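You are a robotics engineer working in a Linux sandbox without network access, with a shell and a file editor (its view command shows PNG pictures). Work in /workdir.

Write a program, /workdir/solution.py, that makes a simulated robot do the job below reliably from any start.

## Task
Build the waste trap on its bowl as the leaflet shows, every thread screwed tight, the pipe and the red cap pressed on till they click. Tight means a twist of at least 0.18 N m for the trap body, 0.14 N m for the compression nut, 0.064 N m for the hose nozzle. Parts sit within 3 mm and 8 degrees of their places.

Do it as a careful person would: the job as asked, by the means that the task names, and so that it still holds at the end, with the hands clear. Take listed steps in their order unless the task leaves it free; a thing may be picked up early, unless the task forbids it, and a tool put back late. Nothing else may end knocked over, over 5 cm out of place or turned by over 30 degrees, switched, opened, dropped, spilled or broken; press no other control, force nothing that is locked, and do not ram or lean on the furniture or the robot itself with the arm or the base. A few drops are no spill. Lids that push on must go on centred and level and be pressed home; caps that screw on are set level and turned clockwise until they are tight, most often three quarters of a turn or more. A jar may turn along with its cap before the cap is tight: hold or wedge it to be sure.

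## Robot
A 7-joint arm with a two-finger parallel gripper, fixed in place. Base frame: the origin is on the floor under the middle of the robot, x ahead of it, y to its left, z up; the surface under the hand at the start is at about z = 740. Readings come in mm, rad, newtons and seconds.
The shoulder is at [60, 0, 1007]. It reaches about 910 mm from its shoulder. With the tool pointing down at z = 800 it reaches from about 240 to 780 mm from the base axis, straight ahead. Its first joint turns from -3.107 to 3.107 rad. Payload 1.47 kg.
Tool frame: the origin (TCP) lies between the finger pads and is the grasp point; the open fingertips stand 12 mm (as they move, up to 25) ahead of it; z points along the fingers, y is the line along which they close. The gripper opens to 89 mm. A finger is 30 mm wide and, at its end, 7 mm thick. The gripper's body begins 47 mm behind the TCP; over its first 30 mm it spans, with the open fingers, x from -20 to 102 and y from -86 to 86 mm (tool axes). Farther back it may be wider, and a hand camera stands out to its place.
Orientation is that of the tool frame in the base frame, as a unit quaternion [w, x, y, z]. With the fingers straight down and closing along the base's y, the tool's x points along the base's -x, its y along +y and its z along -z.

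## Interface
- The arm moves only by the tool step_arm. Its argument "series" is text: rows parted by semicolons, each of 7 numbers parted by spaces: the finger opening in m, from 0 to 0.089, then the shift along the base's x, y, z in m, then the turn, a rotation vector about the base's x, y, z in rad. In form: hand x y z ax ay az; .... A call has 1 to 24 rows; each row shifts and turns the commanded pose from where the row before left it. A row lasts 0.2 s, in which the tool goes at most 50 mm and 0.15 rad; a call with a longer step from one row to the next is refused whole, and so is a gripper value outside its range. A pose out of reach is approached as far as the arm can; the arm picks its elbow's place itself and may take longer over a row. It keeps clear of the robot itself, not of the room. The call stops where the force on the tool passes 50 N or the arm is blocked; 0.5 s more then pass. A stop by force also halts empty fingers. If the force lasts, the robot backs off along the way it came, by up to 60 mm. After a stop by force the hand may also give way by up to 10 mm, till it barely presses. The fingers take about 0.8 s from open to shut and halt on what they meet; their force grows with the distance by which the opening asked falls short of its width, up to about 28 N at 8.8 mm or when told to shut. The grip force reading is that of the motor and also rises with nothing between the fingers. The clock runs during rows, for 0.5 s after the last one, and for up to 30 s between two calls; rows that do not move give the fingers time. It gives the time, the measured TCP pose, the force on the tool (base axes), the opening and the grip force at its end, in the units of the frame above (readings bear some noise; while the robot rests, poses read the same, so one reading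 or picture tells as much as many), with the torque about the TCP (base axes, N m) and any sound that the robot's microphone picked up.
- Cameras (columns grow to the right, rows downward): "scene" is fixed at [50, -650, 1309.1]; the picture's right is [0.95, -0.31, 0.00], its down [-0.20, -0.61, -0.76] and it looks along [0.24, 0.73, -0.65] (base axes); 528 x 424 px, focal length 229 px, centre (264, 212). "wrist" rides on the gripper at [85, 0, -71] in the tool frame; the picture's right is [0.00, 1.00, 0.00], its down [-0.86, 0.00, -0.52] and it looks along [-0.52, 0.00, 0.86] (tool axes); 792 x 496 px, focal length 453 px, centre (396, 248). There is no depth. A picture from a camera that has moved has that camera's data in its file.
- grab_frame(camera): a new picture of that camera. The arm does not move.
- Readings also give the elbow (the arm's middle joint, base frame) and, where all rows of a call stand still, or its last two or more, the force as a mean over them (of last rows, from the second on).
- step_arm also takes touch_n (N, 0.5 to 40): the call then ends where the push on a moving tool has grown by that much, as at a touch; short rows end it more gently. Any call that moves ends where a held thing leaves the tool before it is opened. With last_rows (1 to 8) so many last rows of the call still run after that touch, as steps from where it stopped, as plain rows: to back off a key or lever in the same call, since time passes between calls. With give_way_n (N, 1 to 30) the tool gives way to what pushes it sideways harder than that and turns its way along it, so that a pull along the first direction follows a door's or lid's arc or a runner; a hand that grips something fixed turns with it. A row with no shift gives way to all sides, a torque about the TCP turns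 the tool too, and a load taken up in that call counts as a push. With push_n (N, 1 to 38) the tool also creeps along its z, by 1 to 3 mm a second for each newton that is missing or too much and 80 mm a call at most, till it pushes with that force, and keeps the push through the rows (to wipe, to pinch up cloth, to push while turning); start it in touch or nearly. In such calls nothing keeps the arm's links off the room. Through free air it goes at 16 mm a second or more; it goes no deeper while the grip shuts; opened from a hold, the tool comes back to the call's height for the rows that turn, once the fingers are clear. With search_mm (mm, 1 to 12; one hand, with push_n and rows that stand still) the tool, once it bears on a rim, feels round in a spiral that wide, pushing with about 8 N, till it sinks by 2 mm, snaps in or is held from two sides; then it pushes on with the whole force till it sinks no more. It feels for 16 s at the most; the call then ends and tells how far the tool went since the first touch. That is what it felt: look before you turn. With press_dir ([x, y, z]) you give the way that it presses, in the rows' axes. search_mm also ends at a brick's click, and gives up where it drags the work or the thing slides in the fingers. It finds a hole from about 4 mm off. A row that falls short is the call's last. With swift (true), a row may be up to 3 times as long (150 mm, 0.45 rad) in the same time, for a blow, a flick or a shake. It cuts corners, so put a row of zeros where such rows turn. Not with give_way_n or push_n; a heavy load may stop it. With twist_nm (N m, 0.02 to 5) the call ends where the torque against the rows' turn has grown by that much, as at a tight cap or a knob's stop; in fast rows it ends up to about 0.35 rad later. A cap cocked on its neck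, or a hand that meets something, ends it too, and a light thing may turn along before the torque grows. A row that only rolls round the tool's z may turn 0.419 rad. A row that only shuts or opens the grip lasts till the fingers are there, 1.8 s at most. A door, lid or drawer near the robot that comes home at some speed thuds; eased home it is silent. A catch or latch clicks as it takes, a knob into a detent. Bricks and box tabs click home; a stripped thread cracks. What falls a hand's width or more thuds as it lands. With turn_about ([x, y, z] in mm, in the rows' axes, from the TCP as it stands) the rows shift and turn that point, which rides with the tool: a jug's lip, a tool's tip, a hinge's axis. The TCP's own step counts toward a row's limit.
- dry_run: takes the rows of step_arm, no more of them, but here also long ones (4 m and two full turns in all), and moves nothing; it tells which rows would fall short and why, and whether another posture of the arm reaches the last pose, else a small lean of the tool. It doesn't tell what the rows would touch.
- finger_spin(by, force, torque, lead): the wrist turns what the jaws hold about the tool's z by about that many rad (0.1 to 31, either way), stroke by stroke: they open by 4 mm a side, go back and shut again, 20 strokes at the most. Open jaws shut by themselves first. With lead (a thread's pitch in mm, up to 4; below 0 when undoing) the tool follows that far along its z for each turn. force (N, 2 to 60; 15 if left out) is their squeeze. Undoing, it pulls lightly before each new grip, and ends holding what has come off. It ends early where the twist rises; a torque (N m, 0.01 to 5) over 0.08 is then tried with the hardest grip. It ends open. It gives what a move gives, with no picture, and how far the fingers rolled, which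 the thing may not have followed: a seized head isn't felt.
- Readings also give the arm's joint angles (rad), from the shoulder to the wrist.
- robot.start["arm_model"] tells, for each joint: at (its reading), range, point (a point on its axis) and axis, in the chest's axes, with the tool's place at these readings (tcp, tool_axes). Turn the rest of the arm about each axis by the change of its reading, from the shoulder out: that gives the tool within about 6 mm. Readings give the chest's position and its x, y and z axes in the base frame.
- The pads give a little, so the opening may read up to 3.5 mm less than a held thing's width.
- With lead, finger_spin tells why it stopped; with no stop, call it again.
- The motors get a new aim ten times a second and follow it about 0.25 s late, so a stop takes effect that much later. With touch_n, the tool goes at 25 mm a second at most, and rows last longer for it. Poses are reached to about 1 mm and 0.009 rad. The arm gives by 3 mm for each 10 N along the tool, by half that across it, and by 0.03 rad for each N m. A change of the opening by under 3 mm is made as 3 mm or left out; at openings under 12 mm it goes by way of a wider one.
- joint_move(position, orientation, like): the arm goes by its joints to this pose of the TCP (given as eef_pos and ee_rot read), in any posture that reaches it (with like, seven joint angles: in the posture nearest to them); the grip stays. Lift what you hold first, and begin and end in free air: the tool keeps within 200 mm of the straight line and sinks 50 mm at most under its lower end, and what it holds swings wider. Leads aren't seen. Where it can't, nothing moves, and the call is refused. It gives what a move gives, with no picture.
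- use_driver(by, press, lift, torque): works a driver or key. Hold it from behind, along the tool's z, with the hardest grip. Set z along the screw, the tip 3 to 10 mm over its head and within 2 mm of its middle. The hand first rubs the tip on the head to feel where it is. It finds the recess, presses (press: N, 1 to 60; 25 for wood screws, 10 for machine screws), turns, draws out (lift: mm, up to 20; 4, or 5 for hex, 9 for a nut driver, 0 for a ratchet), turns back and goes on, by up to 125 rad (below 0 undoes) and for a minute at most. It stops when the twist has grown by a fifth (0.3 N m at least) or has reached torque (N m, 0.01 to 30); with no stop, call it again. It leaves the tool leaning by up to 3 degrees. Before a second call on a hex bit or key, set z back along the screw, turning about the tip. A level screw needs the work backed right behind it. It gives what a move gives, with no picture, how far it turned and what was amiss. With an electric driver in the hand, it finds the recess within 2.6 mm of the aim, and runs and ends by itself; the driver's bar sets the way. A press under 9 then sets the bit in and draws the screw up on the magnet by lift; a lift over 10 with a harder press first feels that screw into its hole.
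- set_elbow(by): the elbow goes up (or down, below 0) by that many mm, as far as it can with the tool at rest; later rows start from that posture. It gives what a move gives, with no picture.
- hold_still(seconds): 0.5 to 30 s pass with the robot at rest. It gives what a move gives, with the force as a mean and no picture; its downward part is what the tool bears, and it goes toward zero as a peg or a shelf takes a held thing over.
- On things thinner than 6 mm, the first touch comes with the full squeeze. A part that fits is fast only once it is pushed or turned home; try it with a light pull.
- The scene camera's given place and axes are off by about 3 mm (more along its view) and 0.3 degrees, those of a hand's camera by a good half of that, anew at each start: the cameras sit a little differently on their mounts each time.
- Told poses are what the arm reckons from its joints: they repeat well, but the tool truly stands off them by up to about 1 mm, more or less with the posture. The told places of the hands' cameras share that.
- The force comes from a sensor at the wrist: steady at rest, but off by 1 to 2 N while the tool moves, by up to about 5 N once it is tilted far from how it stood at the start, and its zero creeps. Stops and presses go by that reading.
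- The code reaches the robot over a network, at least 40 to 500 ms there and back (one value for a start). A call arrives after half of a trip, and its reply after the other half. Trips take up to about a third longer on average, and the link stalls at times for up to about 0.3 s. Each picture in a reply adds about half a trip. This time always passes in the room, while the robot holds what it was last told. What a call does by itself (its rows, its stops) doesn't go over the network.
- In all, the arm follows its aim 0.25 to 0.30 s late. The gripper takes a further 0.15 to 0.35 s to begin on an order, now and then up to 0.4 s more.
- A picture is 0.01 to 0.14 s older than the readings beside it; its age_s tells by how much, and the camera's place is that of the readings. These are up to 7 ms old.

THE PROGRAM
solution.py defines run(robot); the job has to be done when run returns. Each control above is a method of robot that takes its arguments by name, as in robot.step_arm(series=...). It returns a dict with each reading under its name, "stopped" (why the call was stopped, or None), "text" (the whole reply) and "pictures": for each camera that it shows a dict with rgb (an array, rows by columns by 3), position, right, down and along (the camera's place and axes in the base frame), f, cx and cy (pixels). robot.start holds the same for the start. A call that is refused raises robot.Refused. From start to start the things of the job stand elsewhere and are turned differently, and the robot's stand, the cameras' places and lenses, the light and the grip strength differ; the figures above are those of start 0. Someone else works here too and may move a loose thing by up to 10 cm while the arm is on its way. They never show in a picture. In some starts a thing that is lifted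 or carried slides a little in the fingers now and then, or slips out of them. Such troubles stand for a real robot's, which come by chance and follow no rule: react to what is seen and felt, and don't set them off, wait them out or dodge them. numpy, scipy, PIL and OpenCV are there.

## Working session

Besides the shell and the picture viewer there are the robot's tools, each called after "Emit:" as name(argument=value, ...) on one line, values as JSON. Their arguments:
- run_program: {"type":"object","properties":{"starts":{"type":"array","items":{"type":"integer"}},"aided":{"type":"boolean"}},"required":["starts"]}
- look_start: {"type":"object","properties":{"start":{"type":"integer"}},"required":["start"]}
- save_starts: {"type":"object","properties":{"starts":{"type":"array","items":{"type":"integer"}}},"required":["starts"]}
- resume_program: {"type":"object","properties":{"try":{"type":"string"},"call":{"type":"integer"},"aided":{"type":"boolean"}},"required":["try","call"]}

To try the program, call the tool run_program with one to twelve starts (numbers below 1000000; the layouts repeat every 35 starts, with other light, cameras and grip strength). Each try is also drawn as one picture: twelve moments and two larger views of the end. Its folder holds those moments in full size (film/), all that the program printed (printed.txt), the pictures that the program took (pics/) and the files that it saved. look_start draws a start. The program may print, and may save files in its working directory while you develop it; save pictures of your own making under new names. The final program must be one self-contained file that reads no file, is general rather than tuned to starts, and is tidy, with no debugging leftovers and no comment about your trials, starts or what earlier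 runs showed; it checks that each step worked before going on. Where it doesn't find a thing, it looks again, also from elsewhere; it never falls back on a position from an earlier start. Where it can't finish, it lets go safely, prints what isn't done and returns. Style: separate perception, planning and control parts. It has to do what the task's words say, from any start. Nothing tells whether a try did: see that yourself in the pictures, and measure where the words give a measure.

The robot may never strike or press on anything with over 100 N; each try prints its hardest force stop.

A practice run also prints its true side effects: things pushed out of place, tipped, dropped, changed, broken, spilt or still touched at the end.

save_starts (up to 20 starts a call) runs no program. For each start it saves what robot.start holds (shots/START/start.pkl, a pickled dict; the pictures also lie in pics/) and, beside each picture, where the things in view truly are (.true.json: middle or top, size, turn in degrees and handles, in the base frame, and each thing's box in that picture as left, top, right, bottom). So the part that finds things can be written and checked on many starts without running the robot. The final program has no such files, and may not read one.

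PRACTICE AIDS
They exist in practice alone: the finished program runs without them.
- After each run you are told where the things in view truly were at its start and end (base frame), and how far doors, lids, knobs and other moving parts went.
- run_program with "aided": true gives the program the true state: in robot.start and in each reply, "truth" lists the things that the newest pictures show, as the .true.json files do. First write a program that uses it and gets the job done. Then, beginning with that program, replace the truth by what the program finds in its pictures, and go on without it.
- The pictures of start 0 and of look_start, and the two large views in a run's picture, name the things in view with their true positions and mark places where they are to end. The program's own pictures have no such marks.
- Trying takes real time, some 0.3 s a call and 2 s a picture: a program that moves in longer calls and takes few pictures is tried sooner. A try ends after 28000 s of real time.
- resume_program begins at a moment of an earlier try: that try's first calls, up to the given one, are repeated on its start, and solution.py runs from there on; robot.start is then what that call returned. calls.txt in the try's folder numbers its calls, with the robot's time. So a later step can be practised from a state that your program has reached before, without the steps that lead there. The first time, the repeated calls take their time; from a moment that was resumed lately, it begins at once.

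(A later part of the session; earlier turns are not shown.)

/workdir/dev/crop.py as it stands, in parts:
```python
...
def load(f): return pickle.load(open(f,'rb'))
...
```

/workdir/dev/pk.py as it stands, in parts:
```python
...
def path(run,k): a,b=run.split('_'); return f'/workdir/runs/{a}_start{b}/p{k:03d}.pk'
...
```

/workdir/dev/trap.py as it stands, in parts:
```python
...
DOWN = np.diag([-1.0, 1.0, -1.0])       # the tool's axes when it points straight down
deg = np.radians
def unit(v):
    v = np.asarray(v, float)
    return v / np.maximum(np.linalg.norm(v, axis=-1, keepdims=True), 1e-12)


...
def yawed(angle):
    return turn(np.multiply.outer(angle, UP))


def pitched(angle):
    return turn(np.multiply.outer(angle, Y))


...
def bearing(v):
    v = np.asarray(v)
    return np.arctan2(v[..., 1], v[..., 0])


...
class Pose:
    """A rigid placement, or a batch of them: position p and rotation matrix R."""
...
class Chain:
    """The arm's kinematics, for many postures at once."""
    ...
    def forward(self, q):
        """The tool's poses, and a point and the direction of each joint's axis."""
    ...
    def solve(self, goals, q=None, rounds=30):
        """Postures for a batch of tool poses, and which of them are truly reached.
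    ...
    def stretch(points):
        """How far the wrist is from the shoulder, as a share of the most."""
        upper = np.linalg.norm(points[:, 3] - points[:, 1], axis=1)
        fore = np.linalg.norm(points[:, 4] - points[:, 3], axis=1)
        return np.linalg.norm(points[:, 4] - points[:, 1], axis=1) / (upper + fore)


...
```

```bash
cd /workdir && sed -n 262,330p dev/src/40_plan*; cat dev/src/30_chain*
```

```text
    def low_way(self, start, start_q, goal, goal_q, grasp):
        """Tool poses that carry a part low over everything, well inside the table's edges and past its pitfall, or None."""
        world, part = self.world, grasp.part
        count = 3 + int(max(flat_distance(start.p, goal.p) / 20, np.abs(goal_q - start_q).max() / 0.08))
        seeds, steps = np.linspace(start_q, goal_q, count), np.arange(count)
        turns = np.concatenate([[start.R], self.chain.forward(seeds[1:-1])[0].R, [goal.R]])
        middle, shares = grasp.hold.apply(part.shape.middle), steps[:, None] / (count - 1)
        a, b = start.apply(middle), goal.apply(middle)
        relief, bulk = Relief(world.obstacles(part) + world.slabs()), self.bulk(grasp.width, grasp)
        best, least = None, np.inf
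        for bow in (0, 0.6, -0.6, 1.4, -1.4):
            track = a + shares * (b - a) + bow * shares * (1 - shares) * np.cross(UP, b - a)
            points = Pose(track - turns @ middle, turns).apply(bulk)
            needs = track[:, 2] + np.max(relief.under(points) + HEADROOM - points[..., 2], 1)
            needs[[0, -1]] = np.maximum(needs[[0, -1]], (a[2], b[2]))
            track[:, 2] = np.max(needs - 35 * np.maximum(np.abs(steps[:, None] - steps) - 1, 0), 1)
            tools = Pose(track - turns @ middle, turns)
            risks = (track[:, 2] - TABLE + 20) * (1 + 4 * np.exp(-np.maximum(inside_by(world.outline, track), -100) / 80))
            risks += 3000 * (part in PITFALLS) * (flat_distance(track, world.seat(PITFALLS.get(part, part)).p) < 45)
            risk = risks[1:] @ np.linalg.norm(np.diff(track, axis=0), axis=1)
            q = self.chain.follow(tools[1:], start_q) if risk < least else None
            if q is not None and self.arm_room(q).min() > -10 and np.abs(q[-1] - goal_q).max() < 1.3:
                best, least = [*tools, goal], risk
        return best

    # ---- views

    @staticmethod
    def camera_poses(target, rays, ups, distance, aside=0.0):
        """Tool poses from which the camera sees the target along rays, a little over the picture's middle and so far aside."""
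        right = unit(np.cross(rays, ups))
        axes = np.stack([right, np.cross(rays, right), rays], -1) @ pitched(aside) @ turn(deg(-6) * X)
        return Pose(target - distance * rays, axes) @ CAMERA.inverse()

    def sweep(self, again):
        """Views of the whole table: outward on the way there, inward on the way back."""
        views = []
        for angles, radius, slant, distance in ((range(-45, 106, 25), 690, 19, 560), (range(90, -31, -40), 390, -12, 470)):
            for out in heading(deg(np.array(angles) + 12 * again)):
                target = self.chain.shoulder * [1, 1, 0] + (radius + 40 * again) * out + TABLE * UP
                ray = np.sin(deg(slant)) * out - np.cos(deg(slant)) * UP
                views.append(self.camera_poses(target, ray, out, distance))
        return Pose.stack(views)

    def views(self, target, distance, but=None, laden=False):
        """Two postures from which a point shows from well apart. A laden hand looks past its load, to the left and the right."""
        world, out = self.world, self.outward(target)
        rays = np.array([np.sin(slant) * heading(bearing(out) + angle) - np.cos(slant) * UP
                         for slant in deg([12, 24, 36]) for angle in deg(np.arange(0, 360, 30))])
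        rays = np.tile(rays, (3, 1))
        ups = np.repeat(heading(bearing(out) + deg([0, 70, -70])), len(rays) // 3, 0)
        eyes, around, hidden = target - distance * rays, target + 30 * heading(deg([0, 90, 180, 270])), 0
        for point in (target, *around):
            for shape, pose in world.covers(but):
                beyond = point + (point - eyes) * (point[2] - TABLE - 4) / (eyes[:, 2:] - point[2])
                if flat_distance(pose.p, target) > 5:
                    hidden += shape.hides(pose.local(beyond), pose.local(eyes))
        options = []
        for aside in deg([-25, 25] if laden else [0]):
            tools = self.camera_poses(target, rays, ups, distance, aside)
            q, cost = self.reach(tools)
            cost += np.where(self.hand_room(tools, 89)[1] > 15, 0.15 * hidden, np.inf) + 0.3 * angle_between(tools.axis, -UP) ** 2
            options.append((tools, q, cost))
        first, second = options[0], options[-1]
        pairs = first[2][:, None] + second[2] + 2 * np.maximum(deg(42) - angle_between(rays[:, None], rays), 0)
        best = np.unravel_index(pairs.argmin(), pairs.shape)
        return [(tools[k], q[k]) for (tools, q, _), k in zip((first, second), best)] if np.isfinite(pairs.min()) else []



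# ======================================================================================
# Planning
# ======================================================================================

class Chain:
    """The arm's kinematics, for many postures at once."""

    JOINT_MARGIN = 0.07
    EASE = np.array([0, 0, 1.0, 0, 0.5, 0, 0])      # joints that are best kept near zero

    def __init__(self, start):
        model = start['arm_model']
        chest = Pose(start['chest position'], np.array(start['chest axes']).T)
        self.at = np.array(model['at'])
        self.low, self.high = np.array(model['range']).T
        self.points = chest.apply(model['point'])
        self.axes = unit(np.array(model['axis']) @ chest.R.T)
        tool_axes = Rotation.from_matrix(np.array(model['tool_axes']).T).as_matrix()
        self.tool = chest @ Pose(model['tcp'], tool_axes)
        self.shoulder = self.points[1]

    def forward(self, q):
        """The tool's poses, and a point and the direction of each joint's axis."""
        q = np.atleast_2d(q)
        R, t = np.tile(np.eye(3), (len(q), 1, 1)), np.zeros((len(q), 3))
        points, axes = np.empty((len(q), 7, 3)), np.empty((len(q), 7, 3))
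        for i, (point, axis) in enumerate(zip(self.points, self.axes)):
            points[:, i], axes[:, i] = R @ point + t, R @ axis
            cross = np.cross(np.eye(3), axis)
            angle = (q[:, i] - self.at[i])[:, None, None]
            R = R @ (np.eye(3) + np.sin(angle) * cross + (1 - np.cos(angle)) * (cross @ cross))
            t = points[:, i] - R @ point
        return Pose(t, R) @ self.tool, points, axes

    def seed(self, goals):
        """Elbow-up postures that face the goals, with the last joint rolled to suit."""
        q = np.tile([0, 0.4, 0, 1.7, 0, 1.0, 0], (len(goals), 1))
        q[:, 0] = bearing(goals.p - 200 * goals.axis - self.shoulder)
        have = self.forward(q)[0].R
        relative = np.swapaxes(have, 1, 2) @ goals.R
        q[:, 6] = np.arctan2(relative[:, 1, 0] - relative[:, 0, 1], relative[:, 0, 0] + relative[:, 1, 1])
        return q

    def solve(self, goals, q=None, rounds=30):
        """Postures for a batch of tool poses, and which of them are truly reached.

        Without q the easiest posture is sought; with q, the one that follows on from it.
        """
        free = q is None
        q = self.seed(goals) if free else np.array(np.broadcast_to(q, (len(goals), 7)))
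        for k in range(rounds + 1):
            tool, points, axes = self.forward(q)
            miss = np.hstack([(goals.p - tool.p) / 300, turn_vector(goals.R @ np.swapaxes(tool.R, 1, 2))])
            if k == rounds:
                break
            J = np.concatenate([np.cross(axes, tool.p[:, None] - points) / 300, axes], 2).swapaxes(1, 2)
            ease = -0.3 * self.EASE * q if free and k < rounds - 6 else np.zeros_like(q)
            wanted = miss - np.einsum('nij,nj->ni', J, ease)
            gram = J @ J.swapaxes(1, 2) + 0.002 * np.eye(6)
            step = ease + np.einsum('nij,ni->nj', J, np.linalg.solve(gram, wanted[..., None])[..., 0])
            q = q + step * np.minimum(1, 0.4 / np.maximum(np.abs(step).max(1, keepdims=True), 1e-9))
            q[:, :6] = np.clip(q[:, :6], self.low[:6], self.high[:6])
        if free:
            q[:, 6] = wrap(q[:, 6])
        inside = np.all((q > self.low + self.JOINT_MARGIN) & (q < self.high - self.JOINT_MARGIN), 1)
        return q, inside & (np.abs(miss).max(1) < 0.002) & (self.stretch(points) < 0.99)

    def follow(self, tools, q):
        """The postures that the arm goes through along tool poses, or None if it falls short or has to swing a joint round."""
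        postures = [q]
        for tool in tools:
            (q,), (reached,) = self.solve(Pose.stack([tool]), q, rounds=8)
            if not reached or np.abs(q - postures[-1]).max() > 0.7:
                return None
            postures.append(q)
        return np.array(postures[1:])

    def yielding(self, q):
        """The way in which the TCP yields to an upward force, for each mm that it rises."""
        tool, points, axes = self.forward(q)
        J = np.cross(axes[0], tool.p - points[0])
        return J.T @ J[:, 2] / (J[:, 2] @ J[:, 2])

    @staticmethod
    def stretch(points):
        """How far the wrist is from the shoulder, as a share of the most."""
        upper = np.linalg.norm(points[:, 3] - points[:, 1], axis=1)
        fore = np.linalg.norm(points[:, 4] - points[:, 3], axis=1)
        return np.linalg.norm(points[:, 4] - points[:, 1], axis=1) / (upper + fore)
```

```bash
cd /workdir && sed -n 1,330p dev/src/60_job*
```

```text
# ======================================================================================
# The job
# ======================================================================================

class Scout:
    """Takes the camera to things, and keeps the world up to date with what it shows."""

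    MOST_SURVEYS = 8
    NEAR, FAR = 250, 430        # distances to look from

    def __init__(self, hand):
        self.hand, self.arm, self.planner, self.world = hand, hand.arm, hand.planner, hand.world
        self.surveys = 0

    def survey(self):
        """Looks the whole table over."""
        if self.surveys == self.MOST_SURVEYS:
            raise Setback('it is nowhere on the table')
        world, pictures, tools = self.world, [], self.planner.sweep(self.surveys % 2)
        self.surveys += 1
        self.arm.set_opening(89)
        for tool, q, reached in zip(tools, *self.planner.chain.solve(tools)):
            if reached:
                if pictures or world.stand is None:
                    self.arm.go_by_joints(tool, q)
                else:
                    self.hand.travel(tool, q)
                pictures.append(self.hand.picture())
        if not world.read_layout(pictures, self.arm.width):
            raise Setback("the bowl's stand is not to be seen")
        world.read_parts(pictures, [part for part in PARTS if part not in world.built])

    def look_at(self, target, distance, but=None):
        """Two pictures of a point, from well apart."""
        pictures = []
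        for tool, q in self.planner.views(target, distance, but, self.hand.grasp is not None):
            self.hand.travel(tool, q)
            pictures.append(self.hand.picture(past_load=True))
        return pictures

    def find_stand(self):
        """Finds the stand after it has been moved."""
        for distance in (370, 430, 490):
            pictures = self.look_at(self.world.stand.p + 40 * UP, distance)
            if pictures and self.world.read_stand(pictures):
                return
        raise Setback("the bowl's stand is not to be seen")

    def locate(self, part):
        """Finds a part from close by: on the trap if it left the hand there, else on the table."""
        world = self.world
        if part not in world.perched and part in world.left and flat_distance(world.left[part].p, world.seat(part).p) < 45:
            world.perched[part] = Pose(world.home(part).p, yawed(world.left[part].yaw - world.stand.yaw))
        pose = self.inspect(part) if part in world.perched else None
        return self.find_loose(part) if pose is None else pose

    def find_loose(self, part):
        """Looks for a part where it was, then round there, then all over the table."""
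        world, distance, surveys = self.world, self.NEAR, self.surveys
        self.arm.set_opening(89)
        target = self.last_place(part)
        for _ in range(8):
            if target is None:
                if self.surveys > surveys + 1:
                    break
                self.survey()
                target, distance = self.last_place(part) if part in world.loose else None, self.NEAR
                continue
            pictures = self.look_at(target, distance, part)
            if world.stand_has_moved(pictures):
                self.find_stand()
            world.read_parts(pictures, world.moved_parts(pictures, part))
            sighting = search(part, pictures, world)
            if sighting:
                world.loose[part] = sighting.pose
                if distance == self.NEAR and flat_distance(self.last_place(part), target) < 60:
                    world.left.pop(part, None)
                    return sighting.pose
                target, distance = self.last_place(part), self.NEAR
            else:
                world.loose.pop(part, None)
                self.planner.failed.extend(picture.tool for picture in pictures)
                target, distance = (target if distance == self.NEAR else None), self.FAR
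        if part in world.left:
            world.perched[part] = world.home(part)      # it may yet have caught on the trap
        raise Setback('it is not to be seen')

    def last_place(self, part):
        if part in self.world.loose:
            return self.world.loose[part].apply(part.shape.middle)
        if part in self.world.left:
            return np.array([*self.world.left[part].apply(part.shape.middle)[:2], TABLE + 2 * SLAB])
        return None

    def confirm(self, part):
        """Looks at a part once more from the standoff."""
        pose = self.world.recheck(part, self.hand.picture())
        if pose is None:
            self.planner.failed.append(self.arm.pose)
            raise Setback('it is no longer where it was')
        return pose

    def measure_hold(self, picture):
        grasp = self.hand.grasp
        grasp.hold = read_hold(grasp.part, grasp.hold, self.arm.pose, picture)

    def inspect(self, part):
        """The pose of the part that was put on the trap, or None if it isn't there."""
        world = self.world
        self.arm.set_opening(89)
        for _ in range(2):
            pictures = self.look_at(world.seat(part).apply(part.shape.middle), 210, part)
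            if pictures and world.track_stand(pictures, [(part.shape, world.stand @ world.perched[part])]):
                world.read_yaws(pictures)
                sighting = world.read_on_trap(part, (world.stand @ world.perched.pop(part)).yaw, pictures)
                if sighting:
                    world.perched[part] = world.stand.inverse() @ sighting.pose
                return sighting and sighting.pose
            self.find_stand()
        raise Setback('the trap could not be measured')

    def sight_trap(self, part):
        """Measures the trap, with a part on it, from where the hand is."""
        picture = self.hand.picture()
        if not self.world.track_stand([picture], [(part.shape, self.world.stand @ self.world.perched[part])]):
            raise Setback('the trap has been moved')
        return picture


class Job:
    """Builds the trap, part by part."""

    TRIES = 10              # for each part
    CLICK_FORCE = 46.0      # a push fit goes home under less than this
    THUMB_FORCE = 12.0      # to press down what has no click to pass

    def __init__(self, robot):
        self.arm, self.world = Arm(robot), World()
        self.planner = Planner(Chain(robot.start), self.world)
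        self.hand = Hand(self.arm, self.planner)
        self.scout = Scout(self.hand)
        self.clicks = 0         # how many clicks had been heard when the part at hand was picked up
        self.doubts = 0         # how often it has been taken home and yet not seen to sit right

    def run(self):
        for part in PARTS:
            if not self.fit(part):
                break
        self.stand_clear()
        left = [part.name for part in PARTS if part not in self.world.built]
        print('Not done: ' + ', '.join(left) + '.' if left else 'The trap is built.')

    def fit(self, part):
        """Gets a part home. After a setback it goes on from how things then stand."""
        self.planner.failed.clear()
        self.doubts = 0
        for _ in range(self.TRIES):
            try:
                self.bring(part)
                self.finish(part)
                return True
            except Setback as setback:
                print(f'{part.name}: {setback}')
                self.recover()
        return False

    def recover(self):
        """Backs off, and sets down what the hand still holds."""
        hand, planner = self.hand, self.planner
        if self.world.stand is None:
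            return
        try:
            if hand.grasp and hand.grasp.part in self.world.perched:
                hand.let_go()
            hand.back_off()
            if hand.grasp:
                part, pose = hand.grasp.part, hand.held
                turns = [resting_turn(hand.grasp, tilts) for tilts in ([0], [part.laid, -part.laid], [np.pi])][part is INLET:]
                rests = (planner.resting_place(hand.grasp, R, planner.spots(part, pose.p)) for R in [*turns, pose.R])
                rest = next((rest for rest in rests if rest is not None), None)
                if rest is not None:
                    self.put_down(rest)
        except Setback as setback:
            print(setback)

    def stand_clear(self):
        """Leaves the hand empty and well over everything."""
        arm, hand = self.arm, self.hand
        if self.world.stand is None:
            return
        try:
            if hand.grasp:
                hand.touch_down(arm.aim.shifted(-10 * UP), 3, arm.pose.p[2] - TABLE)
                hand.let_go()
            q = self.planner.raised(arm.q, self.world.top() + 80, arm.opening, None)
            if q is not None:
                hand.go_over(self.planner.chain.forward(q)[0][0], q)
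        except Setback as setback:
            print(setback)

    # ---- from the table to the trap

    def bring(self, part):
        """Gets a part onto the trap, after turning it or fetching it nearer if need be."""
        for _ in range(4):
            if self.hand.grasp:
                break
            pose = self.scout.locate(part)
            if self.world.entered(part, pose):
                self.world.loose.pop(part, None)
                self.world.perched[part] = self.world.stand.inverse() @ pose
                return
            self.world.loose[part] = pose
            transfer = self.planner.transfer(part, pose, self.arm.q)
            if transfer is None:
                self.shove(part)
                continue
            self.pick(transfer.grasp)
            if transfer.rest is not None:
                self.put_down(transfer.rest)
        if self.hand.grasp is None:
            raise Setback('it does not come to lie as it should')
        self.set_on()

    def shove(self, part):
        """Slides a part that can't be gripped where it lies to a better place."""
        pose = self.world.loose[part]
        self.planner.failed.clear()
        stroke = self.planner.shove(part, pose, self.arm.q)
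        if stroke is None:
            raise Setback('there is no way to grip it')
        tool, shift = stroke
        self.arm.set_opening(0)
        self.hand.travel(tool.backed(STANDOFF))
        self.hand.shove(tool, shift)
        self.world.loose[part] = pose.shifted(shift)

    def pick(self, grasp):
        part, hand = grasp.part, self.hand
        self.arm.set_opening(grasp.opening)
        hand.travel(grasp.tool(self.world.loose[part]).backed(STANDOFF))
        hand.close_on(grasp, self.planner.above_floor(grasp, self.scout.confirm(part)))
        hand.lift()
        self.clicks = self.arm.clicks
        self.scout.measure_hold(hand.picture())

    def put_down(self, rest):
        hand = self.hand
        hand.travel(hand.grasp.tool(rest).shifted(30 * UP))
        self.scout.measure_hold(hand.picture())
        hand.set_down(rest)

    def hover(self):
        """Holds the part over its seat, and measures both. Gives the pose that it would have on the seat."""
        hand, world, grasp = self.hand, self.world, self.hand.grasp
        part = grasp.part
        for _ in range(5):
            pose = self.planner.over_seat(grasp)
            if pose is None:
                raise Setback('the trap is out of reach in this grasp')
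            hand.travel(grasp.tool(pose).shifted((part.mouth + HOVER) * UP))
            picture, pose = hand.picture(), world.stand.inverse() @ pose
            self.scout.measure_hold(picture)
            held = hand.held
            if not world.track_stand([picture], [(part.shape, held)]):
                self.scout.find_stand()
            elif flat_distance(held.p, (world.stand @ pose).p) < 5 and held.tilt < deg(5):
                return world.stand @ pose
        raise Setback('the trap could not be measured')

    def lower(self, seat):
        """Lowers the held part onto the trap. Gives whether it has met the trap as it should."""
        hand, grasp, part = self.hand, self.hand.grasp, self.hand.grasp.part
        if part.clicks or part.aslant and not hand.upright:
            tool = grasp.tool(seat.shifted((4 if part is INLET else max(part.thread - 2, 0)) * UP))
            entry = grasp.tool(seat.shifted(part.mouth * UP))
            if hand.touch_down(entry, 3, entry.p[2] - tool.p[2]) is not None:
                hand.press(15 if part is INLET else 6, tool.p[2] + 2)
            return self.world.entered(part, hand.held) and not self.world.stand_has_moved([hand.picture()])
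        entry, dip = seat.shifted(part.mouth * UP), 0.0
        if grasp.by_wall:       # its far side dips, and the more so if a leaning hand's outer finger would meet the trap first
            dip = deg(4) + 0.6 * max(angle_between(grasp.hold.axis, -UP) - part.lean, 0) * (part is not SEAL)
            entry = entry.turned(turn(dip * unit(np.cross(grasp.tool(entry).p - entry.p, UP))), entry.p)
        over = hand.touch_down(grasp.tool(entry), 1.5 if part.ring else 3, 7)
        return over is not None and over < (2 + 15 * dip if grasp.by_wall else 3 if part.ring else 1.5)

    def set_on(self):
        """Puts the held part on the trap, as far as this grasp takes it."""
        arm, hand, world, part = self.arm, self.hand, self.world, self.hand.grasp.part
        for _ in range(3):
            seat, height = self.hover(), arm.aim.p[2]
            if self.lower(seat):
                pose = world.stand.inverse() @ hand.held
                if part.ring:
                    hand.let_go()
                if not (part.ring and hand.grasp):
                    world.perched[part] = pose
                    return
            arm.shift((height - arm.aim.p[2]) * UP, 4)
        raise Setback('it does not go on')

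    # ---- home

    def finish(self, part):
        """Takes the part that sits on the trap home, and checks the result."""
        world = self.world
        (self.screw_home if part.thread else self.press_home)(part)
        world.perched[part] = world.home(part)
        seen = self.scout.inspect(part)
        if seen is None:
            raise Setback('it is not on the trap')
        miss = world.seat(part).inverse() @ seen
        slack = 2.5 if self.doubts < 3 else 4.0     # what stays so after being taken home again and again is the camera's error
        if np.hypot(*miss.p[:2]) > slack or not -5 < miss.p[2] < slack or miss.tilt > deg(2.4 * slack):
            self.doubts += 1
            raise Setback('it does not sit as it should')
        if part.keyed and abs(miss.yaw - part.lead_in) > deg(4.5 if part.thread else 7):
            if part.thread:
                self.planner.overrun -= np.clip(miss.yaw - part.lead_in, -deg(6), deg(6)) / 2
                self.regrasp(part)
                self.hand.unscrew()
            raise Setback('it does not face as it should')
        del world.perched[part]
        world.built[part] = world.home(part) @ Pose(R=yawed(miss.yaw * part.keyed))

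    def regrasp(self, part, roll=0.0):
        """Takes the part that sits on the trap from straight above, with room for a roll."""
        arm, hand, world, (radius, height) = self.arm, self.hand, self.world, part.grip
```

```bash
cd /workdir && cat dev/wrap.py; cat /tmp/rs.sh; cat dev/sol_dev.py; ls dev
```

```text
"""dev wrapper: logging, picture saving, checkpoints"""
import sys, os, pickle, time, functools, traceback, importlib.util
os.environ.setdefault('OMP_NUM_THREADS','1'); os.environ.setdefault('OPENBLAS_NUM_THREADS','1')
import numpy as np, cv2
cv2.setNumThreads(1)
import trap
from trap import *
np.set_printoptions(precision=1,suppress=True,linewidth=200)
LOG=open('log.txt' if 'start' in os.getcwd() else os.devnull,'a'); S=dict(n=0,pic=0,t=0,depth=0,truth={},fresh={})
TN={'red cap':'blanking cap'}
def say(*a): print(*a,file=LOG,flush=True)
def fmt(x):
    if isinstance(x,Pose):
        if x.p.ndim>1: return f'poses{len(x)}'
        return f'<{x.p} t{np.degrees(x.tilt):.1f} y{np.degrees(x.yaw):.1f}>'
    if isinstance(x,Part): return x.name
    if isinstance(x,Grasp): return f'G(w{x.width:.0f}/{x.opening:.0f} {fmt(x.hold)})'
    if isinstance(x,Transfer): return f'T({fmt(x.grasp)} rest {fmt(x.rest)})'
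    if isinstance(x,Picture): return f'pic{x.k}'
    if isinstance(x,Sighting): return f'S({fmt(x.pose)} o{x.outline:.2f} s{x.sharpness:.2f} m{x.merit:.2f})'
    if isinstance(x,(list,tuple)): return '['+' '.join(fmt(y) for y in x[:4])+(' ..' if len(x)>4 else '')+']'
    if isinstance(x,(float,np.floating)): return f'{x:.3g}'
    if isinstance(x,(np.ndarray,int,str,bool,np.bool_,type(None))): return str(x)
    return ''
def tr(name):
    t=S['truth'].get(TN.get(name,name))
    return f"true@{S['pic']-S['fresh'][t['name']]}:{t['centre']} t{t['tilt']} y{t['yaw']} z{t['foot_top_z']}" if t else ''
def traced(owner,name,before=False):
    f=getattr(owner,name)
    @functools.wraps(f)
    def g(*a,**k):
        args=' '.join(fmt(x) for x in a).strip(); pad='  '*S['depth']; c=time.process_time()
        if before: say(f"== {pad}{name}({args}) #{S['n']} t={S['t']:.0f}")
        S['depth']+=1
        try: r=f(*a,**k)
        except Setback as e: say(f'== {pad}{name} SETBACK {e}'); raise
        finally: S['depth']-=1
        part=next((x for x in a if isinstance(x,Part)),None); extra=tr(part.name) if part and name in TRUE else ''
        P=r.pose if isinstance(r,Sighting) else r
        if extra and isinstance(P,Pose) and name in('search','recheck','read_on_trap'): extra=f'mid{P.apply(part.shape.middle)} '+extra
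        if name=='track_stand' or name=='read_stand': extra=fmt(a[0].stand)+tr('trap bowl stand')
        c=time.process_time()-c
        if name in ('carry','close_on','touch_down','press','tighten','read_hold','track_stand','read_on_trap','transfer'): args=''
        if not before or r is not None: say(f"== {pad}{name}{'' if before else '('+args+')'} -> {fmt(r)} {extra}"+(f' cpu{c:.0f}' if c>3 and not before else ''))
        return r
    setattr(owner,name,g)
TRUE=('search','recheck','read_on_trap','read_hold')
SKIP=('t','eef_pos','ee_rot','force','mean force','wrist_torque','grip_width','finger_force','joint angles','elbow','chest position','chest axes',"joints allow a turn about the tool's z of")
def install():
    call=Arm.call
    def logged(self,control,**k):
        r=call(self,control,**k); S['n']+=1; S['t']=r.get('t',S['t'])
        for t in r.get('truth') or []: S['truth'][t['name']]=t; S['fresh'][t['name']]=S['pic']+(control=='grab_frame')
        if control!='grab_frame':
            extra=[l[:70] for l in r['text'].split('\n') if l.split(':')[0] not in SKIP]
            rows=k.get('series',''); opt={a:b for a,b in k.items() if a not in('series','position','orientation','like')}
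            say(f"#{S['n']} {control[:5]}{rows.count(';')+1 if rows else ''} {opt or ''} p={self.pose.p} tl={np.degrees(angle_between(self.pose.axis,-UP)):.1f} j7={self.q[6]:.2f} F={self.force} T={r['wrist_torque']} w={self.width}/{self.opening:.0f} ff={r['finger_force']}",extra or '')
        if 'heard' in r['text']: say('== HEARD',[l for l in r['text'].split('\n') if 'heard' in l],f"#{S['n']}")
        return r
    Arm.call=logged
    init=Picture.__init__
    def pic(self,frame,lens,tool,opening,*a):
        init(self,frame,lens,tool,opening,*a); S['pic']+=1; self.k=S['pic']
        pickle.dump(dict({a:b for a,b in frame.items() if a!='rgb'},png=cv2.imencode('.jpg',frame['rgb'],[1,97,cv2.IMWRITE_JPEG_SAMPLING_FACTOR,cv2.IMWRITE_JPEG_SAMPLING_FACTOR_444])[1],tool=(tool.p,tool.R),w=opening,n=S['n'],
            truth=dict(S['truth']),fresh=dict(S['fresh']),state=state(S['job'])),open(f'p{self.k:03d}.pk','wb'))
    Picture.__init__=pic
    for o,names,before in BEFORE:
        for n in names.split():
            if hasattr(o,n): traced(o,n,before)
    fit=Job.fit
    def fit2(self,part):
        if part in self.world.built: return True
        if S.get('stop')==part.name: return False
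        pickle.dump((S['n'],S['pic'],state(self)),open(f"ck{PARTS.index(part)}.pk",'wb')); say(f"== ======== {part.name} call {S['n']} cpu {time.process_time():.0f}")
        return fit(self,part)
    Job.fit=fit2
    rec=Job.recover
    def rec2(self,*a):
        S['setbacks']=S.get('setbacks',0)+1
        if S['setbacks']>S['most']: raise Abort
        return rec(self,*a)
    Job.recover=rec2
    sv=Scout.survey
    def sv2(self):
        if self.surveys>=S['surveys']: raise Abort
        return sv(self)
    Scout.survey=sv2
class Abort(Exception): pass
BEFORE=[(Job,'shove pick put_down hover set_on regrasp press_home screw_home recover',True),(Scout,'survey find_loose find_stand inspect',True),(Hand,'screw unscrew',True),(Job,'thumb',False),
        (Hand,'carry close_on press touch_down',False),(Arm,'spin',False),(Planner,'transfer shove',False),(World,'read_layout read_stand track_stand recheck read_on_trap',False),(trap,'search read_hold',False)]
def state(job):
    w=job.world; nm={id(v):k for k,v in vars(trap).items() if isinstance(v,Shape)}; P=lambda p: None if p is None else (p.p,p.R); g=job.hand.grasp
    return dict(mount=P(w.lens.mount),cast=w.lens.cast,offsets=list(w.lens.offsets),outline=w.outline,boards=[(nm[id(a)],P(b)) for a,b in w.boards],leaflet=[P(b) for a,b in w.leaflet],stand=P(w.stand),
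        built={p.name:P(v) for p,v in w.built.items()},loose={p.name:P(v) for p,v in w.loose.items()},left={p.name:P(v) for p,v in w.left.items()},perched={p.name:P(v) for p,v in w.perched.items()},grasp=g and (g.part.name,P(g.hold),g.width,g.opening))
def restore(w,d):
    by={p.name:p for p in PARTS}; P=lambda p: None if p is None else Pose(*p)
    w.lens.mount,w.lens.cast,w.lens.offsets,w.outline=P(d['mount']),d['cast'],list(d['offsets']),d['outline']
    w.boards=[(getattr(trap,n),P(p)) for n,p in d['boards']]; w.leaflet=[(LEAFLET,P(p)) for p in d['leaflet']]; w.stand=P(d['stand'])
    w.built={by[n]:P(p) for n,p in d['built'].items()}; w.loose={by[n]:P(p) for n,p in d['loose'].items()}
    w.perched={by[n]:P(p) for n,p in d.get('perched',{}).items()}
    w.left={by[n]:P(p) for n,p in d.get('left',{}).items()}
    return d['grasp'] and Grasp(by[d['grasp'][0]],P(d['grasp'][1]),*d['grasp'][2:])
def inject(parts,far=(15,60)):
    """practice: lets parts fall beside the trap"""
    hover=Job.hover; rng=np.random.default_rng(sum(map(ord,os.getcwd()))); todo=list(parts)
    def h(self):
        r=hover(self); g=self.hand.grasp
        if g.part in todo:
            todo.remove(g.part); say('== INJECT')
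            for _ in range(50):
                v=rng.uniform(*far)*heading(rng.uniform(0,6.3))
                if g.part not in PITFALLS or flat_distance(self.hand.held.p+v,self.world.seat(PITFALLS[g.part]).p)>45: break
            self.arm.shift(v+8*UP); self.arm.set_opening(g.width+14); self.arm.set_opening(max(g.width-6,0)); self.hand.check_hold()
            return hover(self)
        return r
    Job.hover=h
def go(robot,resume=None,stop=None,most=1,surveys=2,main=None):
    install(); S.update(stop=stop,most=most,surveys=surveys)
    if 'arm_model' not in robot.start or 'eef_pos' not in robot.start:
        base=pickle.load(open('/workdir/shots/8/start.pkl','rb'))
        if 'eef_pos' not in robot.start: robot.start=dict(robot.hold_still(seconds=0.5))
        robot.start={**robot.start,'arm_model':base['arm_model']}
    job=S['job']=Job(robot)
    if resume:
        r=pickle.load(open(resume,'rb'))
        S['n'],S['pic'],d=(r['n'],int(resume[-6:-3]),r['state']) if isinstance(r,dict) else r; job.hand.grasp=restore(job.world,d)
    try: main(job) if main else job.run()
    except Abort: say('== ABORT'); print('ABORT')
    except Exception: say('== CRASH',traceback.format_exc()); print('CRASH')
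    say(f"== END t={S['t']:.0f} cpu={time.process_time():.0f}")
#!/bin/bash
# rs.sh run_start pic stop [most]
cat > /workdir/solution.py <<F
import sys; sys.path.insert(0,'/workdir/dev')
import wrap
def run(robot): wrap.go(robot,resume='/workdir/runs/${1%_*}_start${1#*_}/$2.pk',stop='$3',most=${4:-3},surveys=2)
F
import sys; sys.path.insert(0,'/workdir/dev')
import wrap
def run(robot): wrap.go(robot,most=10,surveys=6)
__pycache__
build.py
crop.py
data.py
ed.py
fallback_046.py
fallback_067.py
geo.py
leaf.py
lg.sh
meas.py
meas2.py
mont.py
ov.py
par.sh
pk.py
sh.py
smoke.py
sol_dev.py
sol_inject.py
src
src_v1
src_v10
src_v2
src_v3
src_v4
src_v5
src_v6
src_v7
src_v8
src_v9
sum.py
trap.py
truth.py
tw.py
v.sh
viz.py
wrap.py
xlib.py
yw.py
```

```bash
cd /workdir && cat dev/src/15_kit*; sed -n 330,480p dev/src/60_job*
```

```text
def fingertip(opening):
    """How far the fingertips stand ahead of the TCP."""
    return np.sqrt(55 ** 2 - (opening / 2 - 9.2) ** 2) - 29.8


@functools.lru_cache(maxsize=None)
def fingers(opening):
    """Both fingers in the tool frame: pads, the ribs behind them, and knuckles."""
    tip, pieces = fingertip(opening), []
    for side in (-1, 1):
        for half_width, ys, zs in ((15, (0, 7), (-36, 0)), (9, (7, 14), (-45, -10)), (13, (3, 29), (-62, -33))):
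            pieces.append(Block((-half_width, half_width), side * (opening / 2 + np.array(ys)), tip + np.array(zs)))
    return Shape(*pieces)


CAMERA = Pose([85, 0, -71], pitched(deg(-31.11)) @ yawed(deg(90)))      # in the tool frame, as designed
PALM = Shape(Block((-20, 20), (-86, 86), (-95, -47)), Block((-38, 38), (-52, 52), (-165, -77)),
             Block((-47, 47), (-14, 14), (-28, 2), CAMERA), Block((20, 95), (-25, 25), (-135, -85)),
             Lathe([(0, -280), (48, -280), (48, -165), (0, -165)]))


# ======================================================================================
# The kit
# ======================================================================================

class Paint(enum.IntEnum):
    CLOTH, WOOD, GREY, GREEN, BLUE, RED, BROWN, BLACK = range(8)


@dataclass(eq=False)
class Part:
    name: str
    shape: Shape
    paint: Paint
    seat: Pose                  # its place in the finished trap, in the stand's frame
    mouth: float                # how far over its seat it first meets the trap
    ring: bool = False          # it is thin and flat, and waits on a peg
    keyed: bool = False         # it has a side branch, so its turn about its axis matters
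    lead_in: float = 0.0        # how far short of its mark it should come tight, since tightening what goes on it turns it on
    laid: float = np.pi / 2     # the tilt at which to lay it on its side, so that it stays there
    aslant: bool = False        # it may be set on the trap with the hand at a slant, and finished from above
    clicks: bool = False        # it is a push fit
    grip: tuple = None          # to hold it across: radius of the band, and the fingertips' height on it
    wall: tuple = None          # to hold a ring by its wall: inner and outer radius
    lean: float = 0.0           # how far the hand leans to get under that wall while the ring is on its peg
    thread: float = 0.0         # how far it sinks while it is screwed on
    twist: float = 0.0          # the twist at which it counts as tight (N m)
    firm: float = 0.0           # the twist that takes it to the end of its thread, so that it stays tight
    thumb: tuple = None         # to press it down with the fingertips: their opening, and their height on it
    rim: tuple = None           # likewise, to feel whether it has caught on the rim that it goes over
    snags: tuple = ()           # how it may catch on the trap: tilted so far, so far aside and so far over its seat

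    def by_wall(self, width):
        """Whether fingers that are so far apart hold it by its wall."""
        return self.ring and width < self.wall[0]


BRANCH = 66.0       # from the pipe's axis to its spigot's
THREAD_ANGLE = 6 * np.pi        # how far each thread turns till it is tight
PEG = 26.0          # height of the rings on their pegs
BOSS = 2.0          # how far a peg stands up inside its ring

SEAL = Part('sealing ring', SEALING_RING, Paint.BLACK, Pose([0, 0, 46]), 15,
            ring=True, wall=(24.4, 28.9), lean=deg(22), thumb=(52, SEALING_RING.height), rim=(40, 15),
            snags=((deg(16), 1, 8.5), (deg(52), 13.5, 4)))
TRAP = Part('trap body', BODY, Paint.GREY, Pose([0, 0, 50], yawed(deg(90))), 11,
            keyed=True, lead_in=deg(2), grip=(24.8, 56), thread=9, twist=0.18, firm=0.32)
WASHER = Part('compression washer', BLUE_WASHER, Paint.BLUE, Pose([0, 0, 116.2]), 3.8,
              ring=True, wall=(20, 22.7), thumb=(40, BLUE_WASHER.height))
LOCKNUT = Part('compression nut', NUT, Paint.GREY, Pose([0, 0, 109]), 11,
               grip=(28.3, 3), thread=9, twist=0.14, firm=0.3)
INLET = Part('inlet pipe', PIPE, Paint.GREY, Pose([0, 0, 90], yawed(deg(180))), 37,
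             keyed=True, aslant=True, clicks=True, grip=(27.3, 77), thumb=(15, 80))
SPOUT = Part('hose nozzle', NOZZLE, Paint.GREY, Pose([-BRANCH, 0, 151]), 11,
             laid=deg(100), aslant=True, grip=(14.3, 3), thread=7, twist=0.064, firm=0.18)
PLUG = Part('red cap', CAP, Paint.RED, Pose([-BRANCH, 0, 175]), 10,
            laid=deg(102), aslant=True, clicks=True, grip=(11.8, 2), thumb=(0, CAP.height))
GASKET = Part('flat washer', FLAT_WASHER, Paint.BROWN, Pose([0, 0, 170]), 10,
              ring=True, grip=(22.9, -0.3), wall=(18.3, 22.9), thumb=(15, FLAT_WASHER.height))
PARTS = (SEAL, TRAP, WASHER, LOCKNUT, INLET, SPOUT, PLUG, GASKET)       # in the leaflet's order
        arm, hand, world, (radius, height) = self.arm, self.hand, self.world, part.grip
        hand.let_go()
        opening, pose = 2 * radius + Hand.REGRIP, Pose(world.perched[part].p, yawed(world.perched[part].yaw))
        tool = self.planner.from_above(part, opening, world.stand @ pose, height, roll)
        if tool is None:
            raise Setback('the trap is out of reach')
        arm.set_opening(opening)
        hand.travel(tool.backed(STANDOFF))
        grasp = Grasp(part, tool.inverse() @ world.stand @ pose, 2 * radius, opening)
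        picture = self.scout.sight_trap(part)
        seen = refine(part.shape, world.stand @ pose, [picture], SEATED, (7, 5, 3, 2, 1.5))[0]
        hand.close_on(grasp, Pose(seen.p, yawed(seen.yaw if part.keyed else (world.stand @ pose).yaw)))

    def screw_home(self, part):
        """Screws a part tight. One that has only just been set on has all its thread to go; else its height tells."""
        arm, hand, world = self.arm, self.hand, self.world
        height = min(world.perched[part].p[2] - world.home(part).p[2], part.thread)
        free = THREAD_ANGLE - 0.45 if hand.grasp else THREAD_ANGLE * max(height - 1.5, 0) / part.thread
        if hand.grasp is None or not hand.upright:
            self.regrasp(part)
        hand.press(3, arm.pose.p[2] - 4)
        if not hand.screw(free):
            raise Setback('it did not come tight')
        hand.let_go()

    def face(self, part):
        """Turns a part that sits loosely on the trap to its mark. It springs back a little when it is let go."""
        hand, world = self.hand, self.world
        for _ in range(4):
            seen = self.scout.inspect(part)
            if seen is None or not world.entered(part, seen):
                raise Setback('it is not on the trap')
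            roll = wrap(seen.yaw - world.seat(part).yaw)
            if abs(roll) < deg(2):
                return
            self.regrasp(part, roll)
            hand.turn_by(wrap(hand.held.yaw - world.seat(part).yaw) + np.sign(roll) * deg(1.5), 0.1, hand.held.p, 0, twist_nm=0.5)
            world.perched[part] = world.stand.inverse() @ hand.held
            hand.let_go()
        if abs(roll) > deg(5):
            raise Setback('it does not turn')

    def press_home(self, part):
        """Presses a part down: a push fit till it clicks, and a ring till it lies flat."""
        arm = self.arm
        self.hand.let_go()
        if part.keyed and arm.clicks == self.clicks:
            self.face(part)
        if part.clicks:
            wanted = self.CLICK_FORCE if arm.clicks == self.clicks else self.THUMB_FORCE
            force, _ = self.thumb(part, wanted)
            if arm.clicks == self.clicks and force < wanted - 2:
                raise Setback('it did not click')
            return
        pose = self.world.stand @ self.world.perched[part]
        high_side = bearing(pose.axis if pose.tilt > deg(8) else arm.pose.R[:, 1])
        if not any(self.thumb(part, self.THUMB_FORCE, across)[1] < 2 for across in heading(high_side + deg([0, 90, 45, 135]))):
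            raise Setback('it does not go down')

    def thumb(self, part, force, across=None):
        """Presses the part on the trap down with the fingertips, unless it is felt to lie flat already.

        Gives the force, and how far over its seat it then is.
        """
        arm, hand, world = self.arm, self.hand, self.world
        planned, (opening, height) = world.seat(part), part.thumb
        tool = self.planner.from_above(part, opening, planned, height, across=across)
        if tool is None:
            raise Setback('the trap is out of reach')
        arm.set_opening(opening)
        hand.travel(tool.backed(30))
        self.scout.sight_trap(part)
        tool = tool.shifted(world.seat(part).p - planned.p)
        if part.rim:
            narrow, level = part.rim
            arm.set_opening(narrow)
            hand.spread(tool.shifted((level + fingertip(narrow) - height - fingertip(opening)) * UP), opening)
        over = hand.touch_down(tool, 2, 6)
        if over is None or part.clicks and over > 0.6 * part.mouth:
            raise Setback('the fingers did not meet it where they should')
        force = hand.press(force, tool.p[2] - 10, till_click=part.clicks) if part.clicks or over > 1 else 0
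        over = arm.pose.p[2] - tool.p[2]
        hand.withdraw(30)
        return force, over


def run(robot):
    Job(robot).run()
```

Emit:
save_starts(starts=[236])

```text
shots/236: start.pkl, pics/000_scene.true.json, pics/000_wrist.true.json
```

```bash
cd /workdir && cat > /tmp/reach.py <<'E'
import sys,pickle,json; sys.path.insert(0,'dev')
from trap import *
st=pickle.load(open('shots/236/start.pkl','rb'))
ch=Chain(st); print(ch.shoulder, ch.low,ch.high)
q=np.zeros((1,7)); T,P,A=ch.forward(q)
print('upper',np.linalg.norm(P[0,3]-P[0,1]),'fore',np.linalg.norm(P[0,4]-P[0,3]),'wrist-tcp',np.linalg.norm(T.p[0]-P[0,4]), P[0])
out=unit(np.array([250,836,0.]))
for sl in range(0,91,10):
  for roll in (0,180):
    best=0
    rs=np.arange(700,1050,4.)
    R=yawed(bearing(out))@pitched(deg(-sl))@DOWN@yawed(deg(roll))
    tip=np.array([60,0,743])+rs[:,None]*out
    tools=Pose(tip-R[:,2]*20,np.tile(R,(len(rs),1,1)))
    q,ok=ch.solve(tools)
    print(sl,roll,R[:,2].round(2),'max tip radius',rs[ok].max() if ok.any() else None, 'stretch',ch.stretch(ch.forward(q[ok][-1:])[1]) if ok.any() else '', q[ok][-1].round(2) if ok.any() else '')
E
python3 /tmp/reach.py; python3 - <<'E'
import json,glob
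for f in glob.glob('/workdir/shots/236/pics/*.true.json'):
    for t in json.load(open(f)) if isinstance(json.load(open(f)),list) else json.load(open(f)).get('things',[]):
        print(t)
E
```

```text
[ 6.0000e+01 -1.2000e-02  1.0071e+03] [-3.05433 -2.02458 -3.05433 -0.05236 -3.05433 -1.65806 -3.05433] [3.05433 2.05949 3.05433 3.15905 3.05433 3.10669 3.05433]
upper 297.6840326066209 fore 351.1231905249554 wrist-tcp 258.26694517141175 [[ 6.00000000e+01 -1.20000000e-02  1.00710000e+03]
 [ 6.00000000e+01 -1.20000000e-02  1.00710000e+03]
 [ 5.99829427e+01 -9.32652909e-03  1.30007486e+03]
 [ 1.12488432e+02 -4.96742038e-02  1.30012004e+03]
 [ 3.49787399e+01  1.32213381e-02  1.64258134e+03]
 [ 3.49787399e+01  1.32213381e-02  1.64258134e+03]
 [-4.10889661e+01  2.40370958e-02  1.73959641e+03]]
0 0 [ 0.  0. -1.] max tip radius None stretch  
0 180 [ 0.  0. -1.] max tip radius 716.0 stretch [0.98639686] [ 1.28  1.21 -0.    0.73 -0.    1.2   0.  ]
10 0 [ 0.05  0.17 -0.98] max tip radius None stretch  
10 180 [ 0.05  0.17 -0.98] max tip radius 760.0 stretch [0.98482761] [ 1.28  1.23 -0.    0.75 -0.    0.99 -0.  ]
20 0 [ 0.1   0.33 -0.94] max tip radius None stretch  
20 180 [ 0.1   0.33 -0.94] max tip radius 800.0 stretch [0.98414205] [ 1.28  1.26 -0.    0.76 -0.    0.77 -0.  ]
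30 0 [ 0.14  0.48 -0.87] max tip radius None stretch  
30 180 [ 0.14  0.48 -0.87] max tip radius 836.0 stretch [0.98750956] [ 1.28  1.33 -0.    0.72 -0.    0.57 -0.  ]
40 0 [ 0.18  0.62 -0.77] max tip radius None stretch  
40 180 [ 0.18  0.62 -0.77] max tip radius 860.0 stretch [0.98571673] [ 1.28  1.38  0.    0.74  0.    0.32 -0.  ]
50 0 [ 0.22  0.73 -0.64] max tip radius None stretch  
50 180 [ 0.22  0.73 -0.64] max tip radius 876.0 stretch [0.98757776] [ 1.28  1.46  0.    0.72  0.    0.09 -0.  ]
60 0 [ 0.25  0.83 -0.5 ] max tip radius None stretch  
60 180 [ 0.25  0.83 -0.5 ] max tip radius 880.0 stretch [0.98913231] [ 1.28  1.54  0.    0.7  -0.   -0.15 -0.  ]
70 0 [ 0.27  0.9  -0.34] max tip radius None stretch  
70 180 [ 0.27  0.9  -0.34] max tip radius 868.0 stretch [0.98604805] [ 1.28  1.6   0.    0.74 -0.   -0.42  0.  ]
80 0 [ 0.28  0.94 -0.17] max tip radius None stretch  
80 180 [ 0.28  0.94 -0.17] max tip radius 844.0 stretch [0.98487512] [ 1.28  1.68 -0.    0.75 -0.   -0.68  0.  ]
90 0 [ 0.29  0.96 -0.  ] max tip radius None stretch  
90 180 [ 0.29  0.96 -0.  ] max tip radius 808.0 stretch [0.98519666] [ 1.28  1.77 -0.    0.75 -0.   -0.94  0.  ]
{'name': 'trap bowl stand', 'centre': [285.0, 472.0, 770.0], 'size': [140.0, 140.0, 61.0], 'yaw': -67.0, 'tilt': 0, 'foot_top_z': [740.0, 801.0], 'box': [371, 116, 565, 299]}
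{'name': 'sealing ring', 'centre': [131.0, 596.0, 768.0], 'size': [58.0, 58.0, 4.0], 'yaw': -35.0, 'tilt': 0, 'foot_top_z': [766.0, 770.0], 'box': [630, 0, 719, 78]}
{'name': 'compression washer', 'centre': [48.0, 652.0, 769.0], 'size': [46.0, 46.0, 7.0], 'yaw': -35.0, 'tilt': 0, 'foot_top_z': [766.0, 773.0]}
{'name': 'flat washer', 'centre': [529.0, 217.0, 768.0], 'size': [46.0, 46.0, 4.0], 'yaw': -42.0, 'tilt': 0, 'foot_top_z': [766.0, 770.0], 'box': [224, 398, 256, 427]}
{'name': 'trap body', 'centre': [204.0, 666.0, 787.0], 'size': [60.0, 86.0, 70.0], 'yaw': -127.0, 'tilt': 0, 'foot_top_z': [752.0, 822.0], 'box': [676, 79, 792, 207]}
{'name': 'compression nut', 'centre': [236.0, 787.0, 759.0], 'size': [57.0, 57.0, 18.0], 'yaw': -27.0, 'tilt': 21, 'foot_top_z': [739.0, 779.0]}
{'name': 'inlet pipe', 'centre': [433.0, 265.0, 771.0], 'size': [104.0, 55.0, 90.0], 'yaw': 89.0, 'tilt': 84, 'foot_top_z': [729.0, 812.0], 'box': [210, 307, 311, 400]}
{'name': 'hose nozzle', 'centre': [639.0, 233.0, 757.0], 'size': [29.0, 29.0, 34.0], 'yaw': -6.0, 'tilt': 0, 'foot_top_z': [740.0, 774.0], 'box': [255, 446, 279, 478]}
{'name': 'blanking cap', 'centre': [360.0, 256.0, 746.0], 'size': [24.0, 24.0, 13.0], 'yaw': 175.0, 'tilt': 0, 'foot_top_z': [740.0, 753.0], 'box': [236, 269, 263, 295]}
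{'name': 'trap parts board', 'centre': [129.0, 682.0, 754.0], 'size': [230.0, 280.0, 28.0], 'yaw': -35.0, 'tilt': 0, 'foot_top_z': [740.0, 768.0], 'box': [527, 0, 792, 238]}
{'name': 'trap bowl stand', 'centre': [285.0, 472.0, 770.0], 'size': [140.0, 140.0, 61.0], 'yaw': -67.0, 'tilt': 0, 'foot_top_z': [740.0, 801.0], 'box': [255, 171, 308, 223]}
{'name': 'sealing ring', 'centre': [131.0, 596.0, 768.0], 'size': [58.0, 58.0, 4.0], 'yaw': -35.0, 'tilt': 0, 'foot_top_z': [766.0, 770.0], 'box': [332, 183, 349, 200]}
{'name': 'compression washer', 'centre': [48.0, 652.0, 769.0], 'size': [46.0, 46.0, 7.0], 'yaw': -35.0, 'tilt': 0, 'foot_top_z': [766.0, 773.0], 'box': [362, 181, 377, 194]}
{'name': 'flat washer', 'centre': [529.0, 217.0, 768.0], 'size': [46.0, 46.0, 4.0], 'yaw': -42.0, 'tilt': 0, 'foot_top_z': [766.0, 770.0], 'box': [171, 183, 186, 197]}
{'name': 'trap body', 'centre': [204.0, 666.0, 787.0], 'size': [60.0, 86.0, 70.0], 'yaw': -127.0, 'tilt': 0, 'foot_top_z': [752.0, 822.0], 'box': [326, 212, 358, 230]}
{'name': 'compression nut', 'centre': [236.0, 787.0, 759.0], 'size': [57.0, 57.0, 18.0], 'yaw': -27.0, 'tilt': 21, 'foot_top_z': [739.0, 779.0], 'box': [347, 246, 366, 263]}
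{'name': 'inlet pipe', 'centre': [433.0, 265.0, 771.0], 'size': [104.0, 55.0, 90.0], 'yaw': 89.0, 'tilt': 84, 'foot_top_z': [729.0, 812.0], 'box': [199, 166, 229, 200]}
{'name': 'hose nozzle', 'centre': [639.0, 233.0, 757.0], 'size': [29.0, 29.0, 34.0], 'yaw': -6.0, 'tilt': 0, 'foot_top_z': [740.0, 774.0], 'box': [154, 212, 164, 220]}
{'name': 'blanking cap', 'centre': [360.0, 256.0, 746.0], 'size': [24.0, 24.0, 13.0], 'yaw': 175.0, 'tilt': 0, 'foot_top_z': [740.0, 753.0], 'box': [221, 163, 228, 171]}
{'name': 'trap parts board', 'centre': [129.0, 682.0, 754.0], 'size': [230.0, 280.0, 28.0], 'yaw': -35.0, 'tilt': 0, 'foot_top_z': [740.0, 768.0], 'box': [316, 167, 396, 256]}
```

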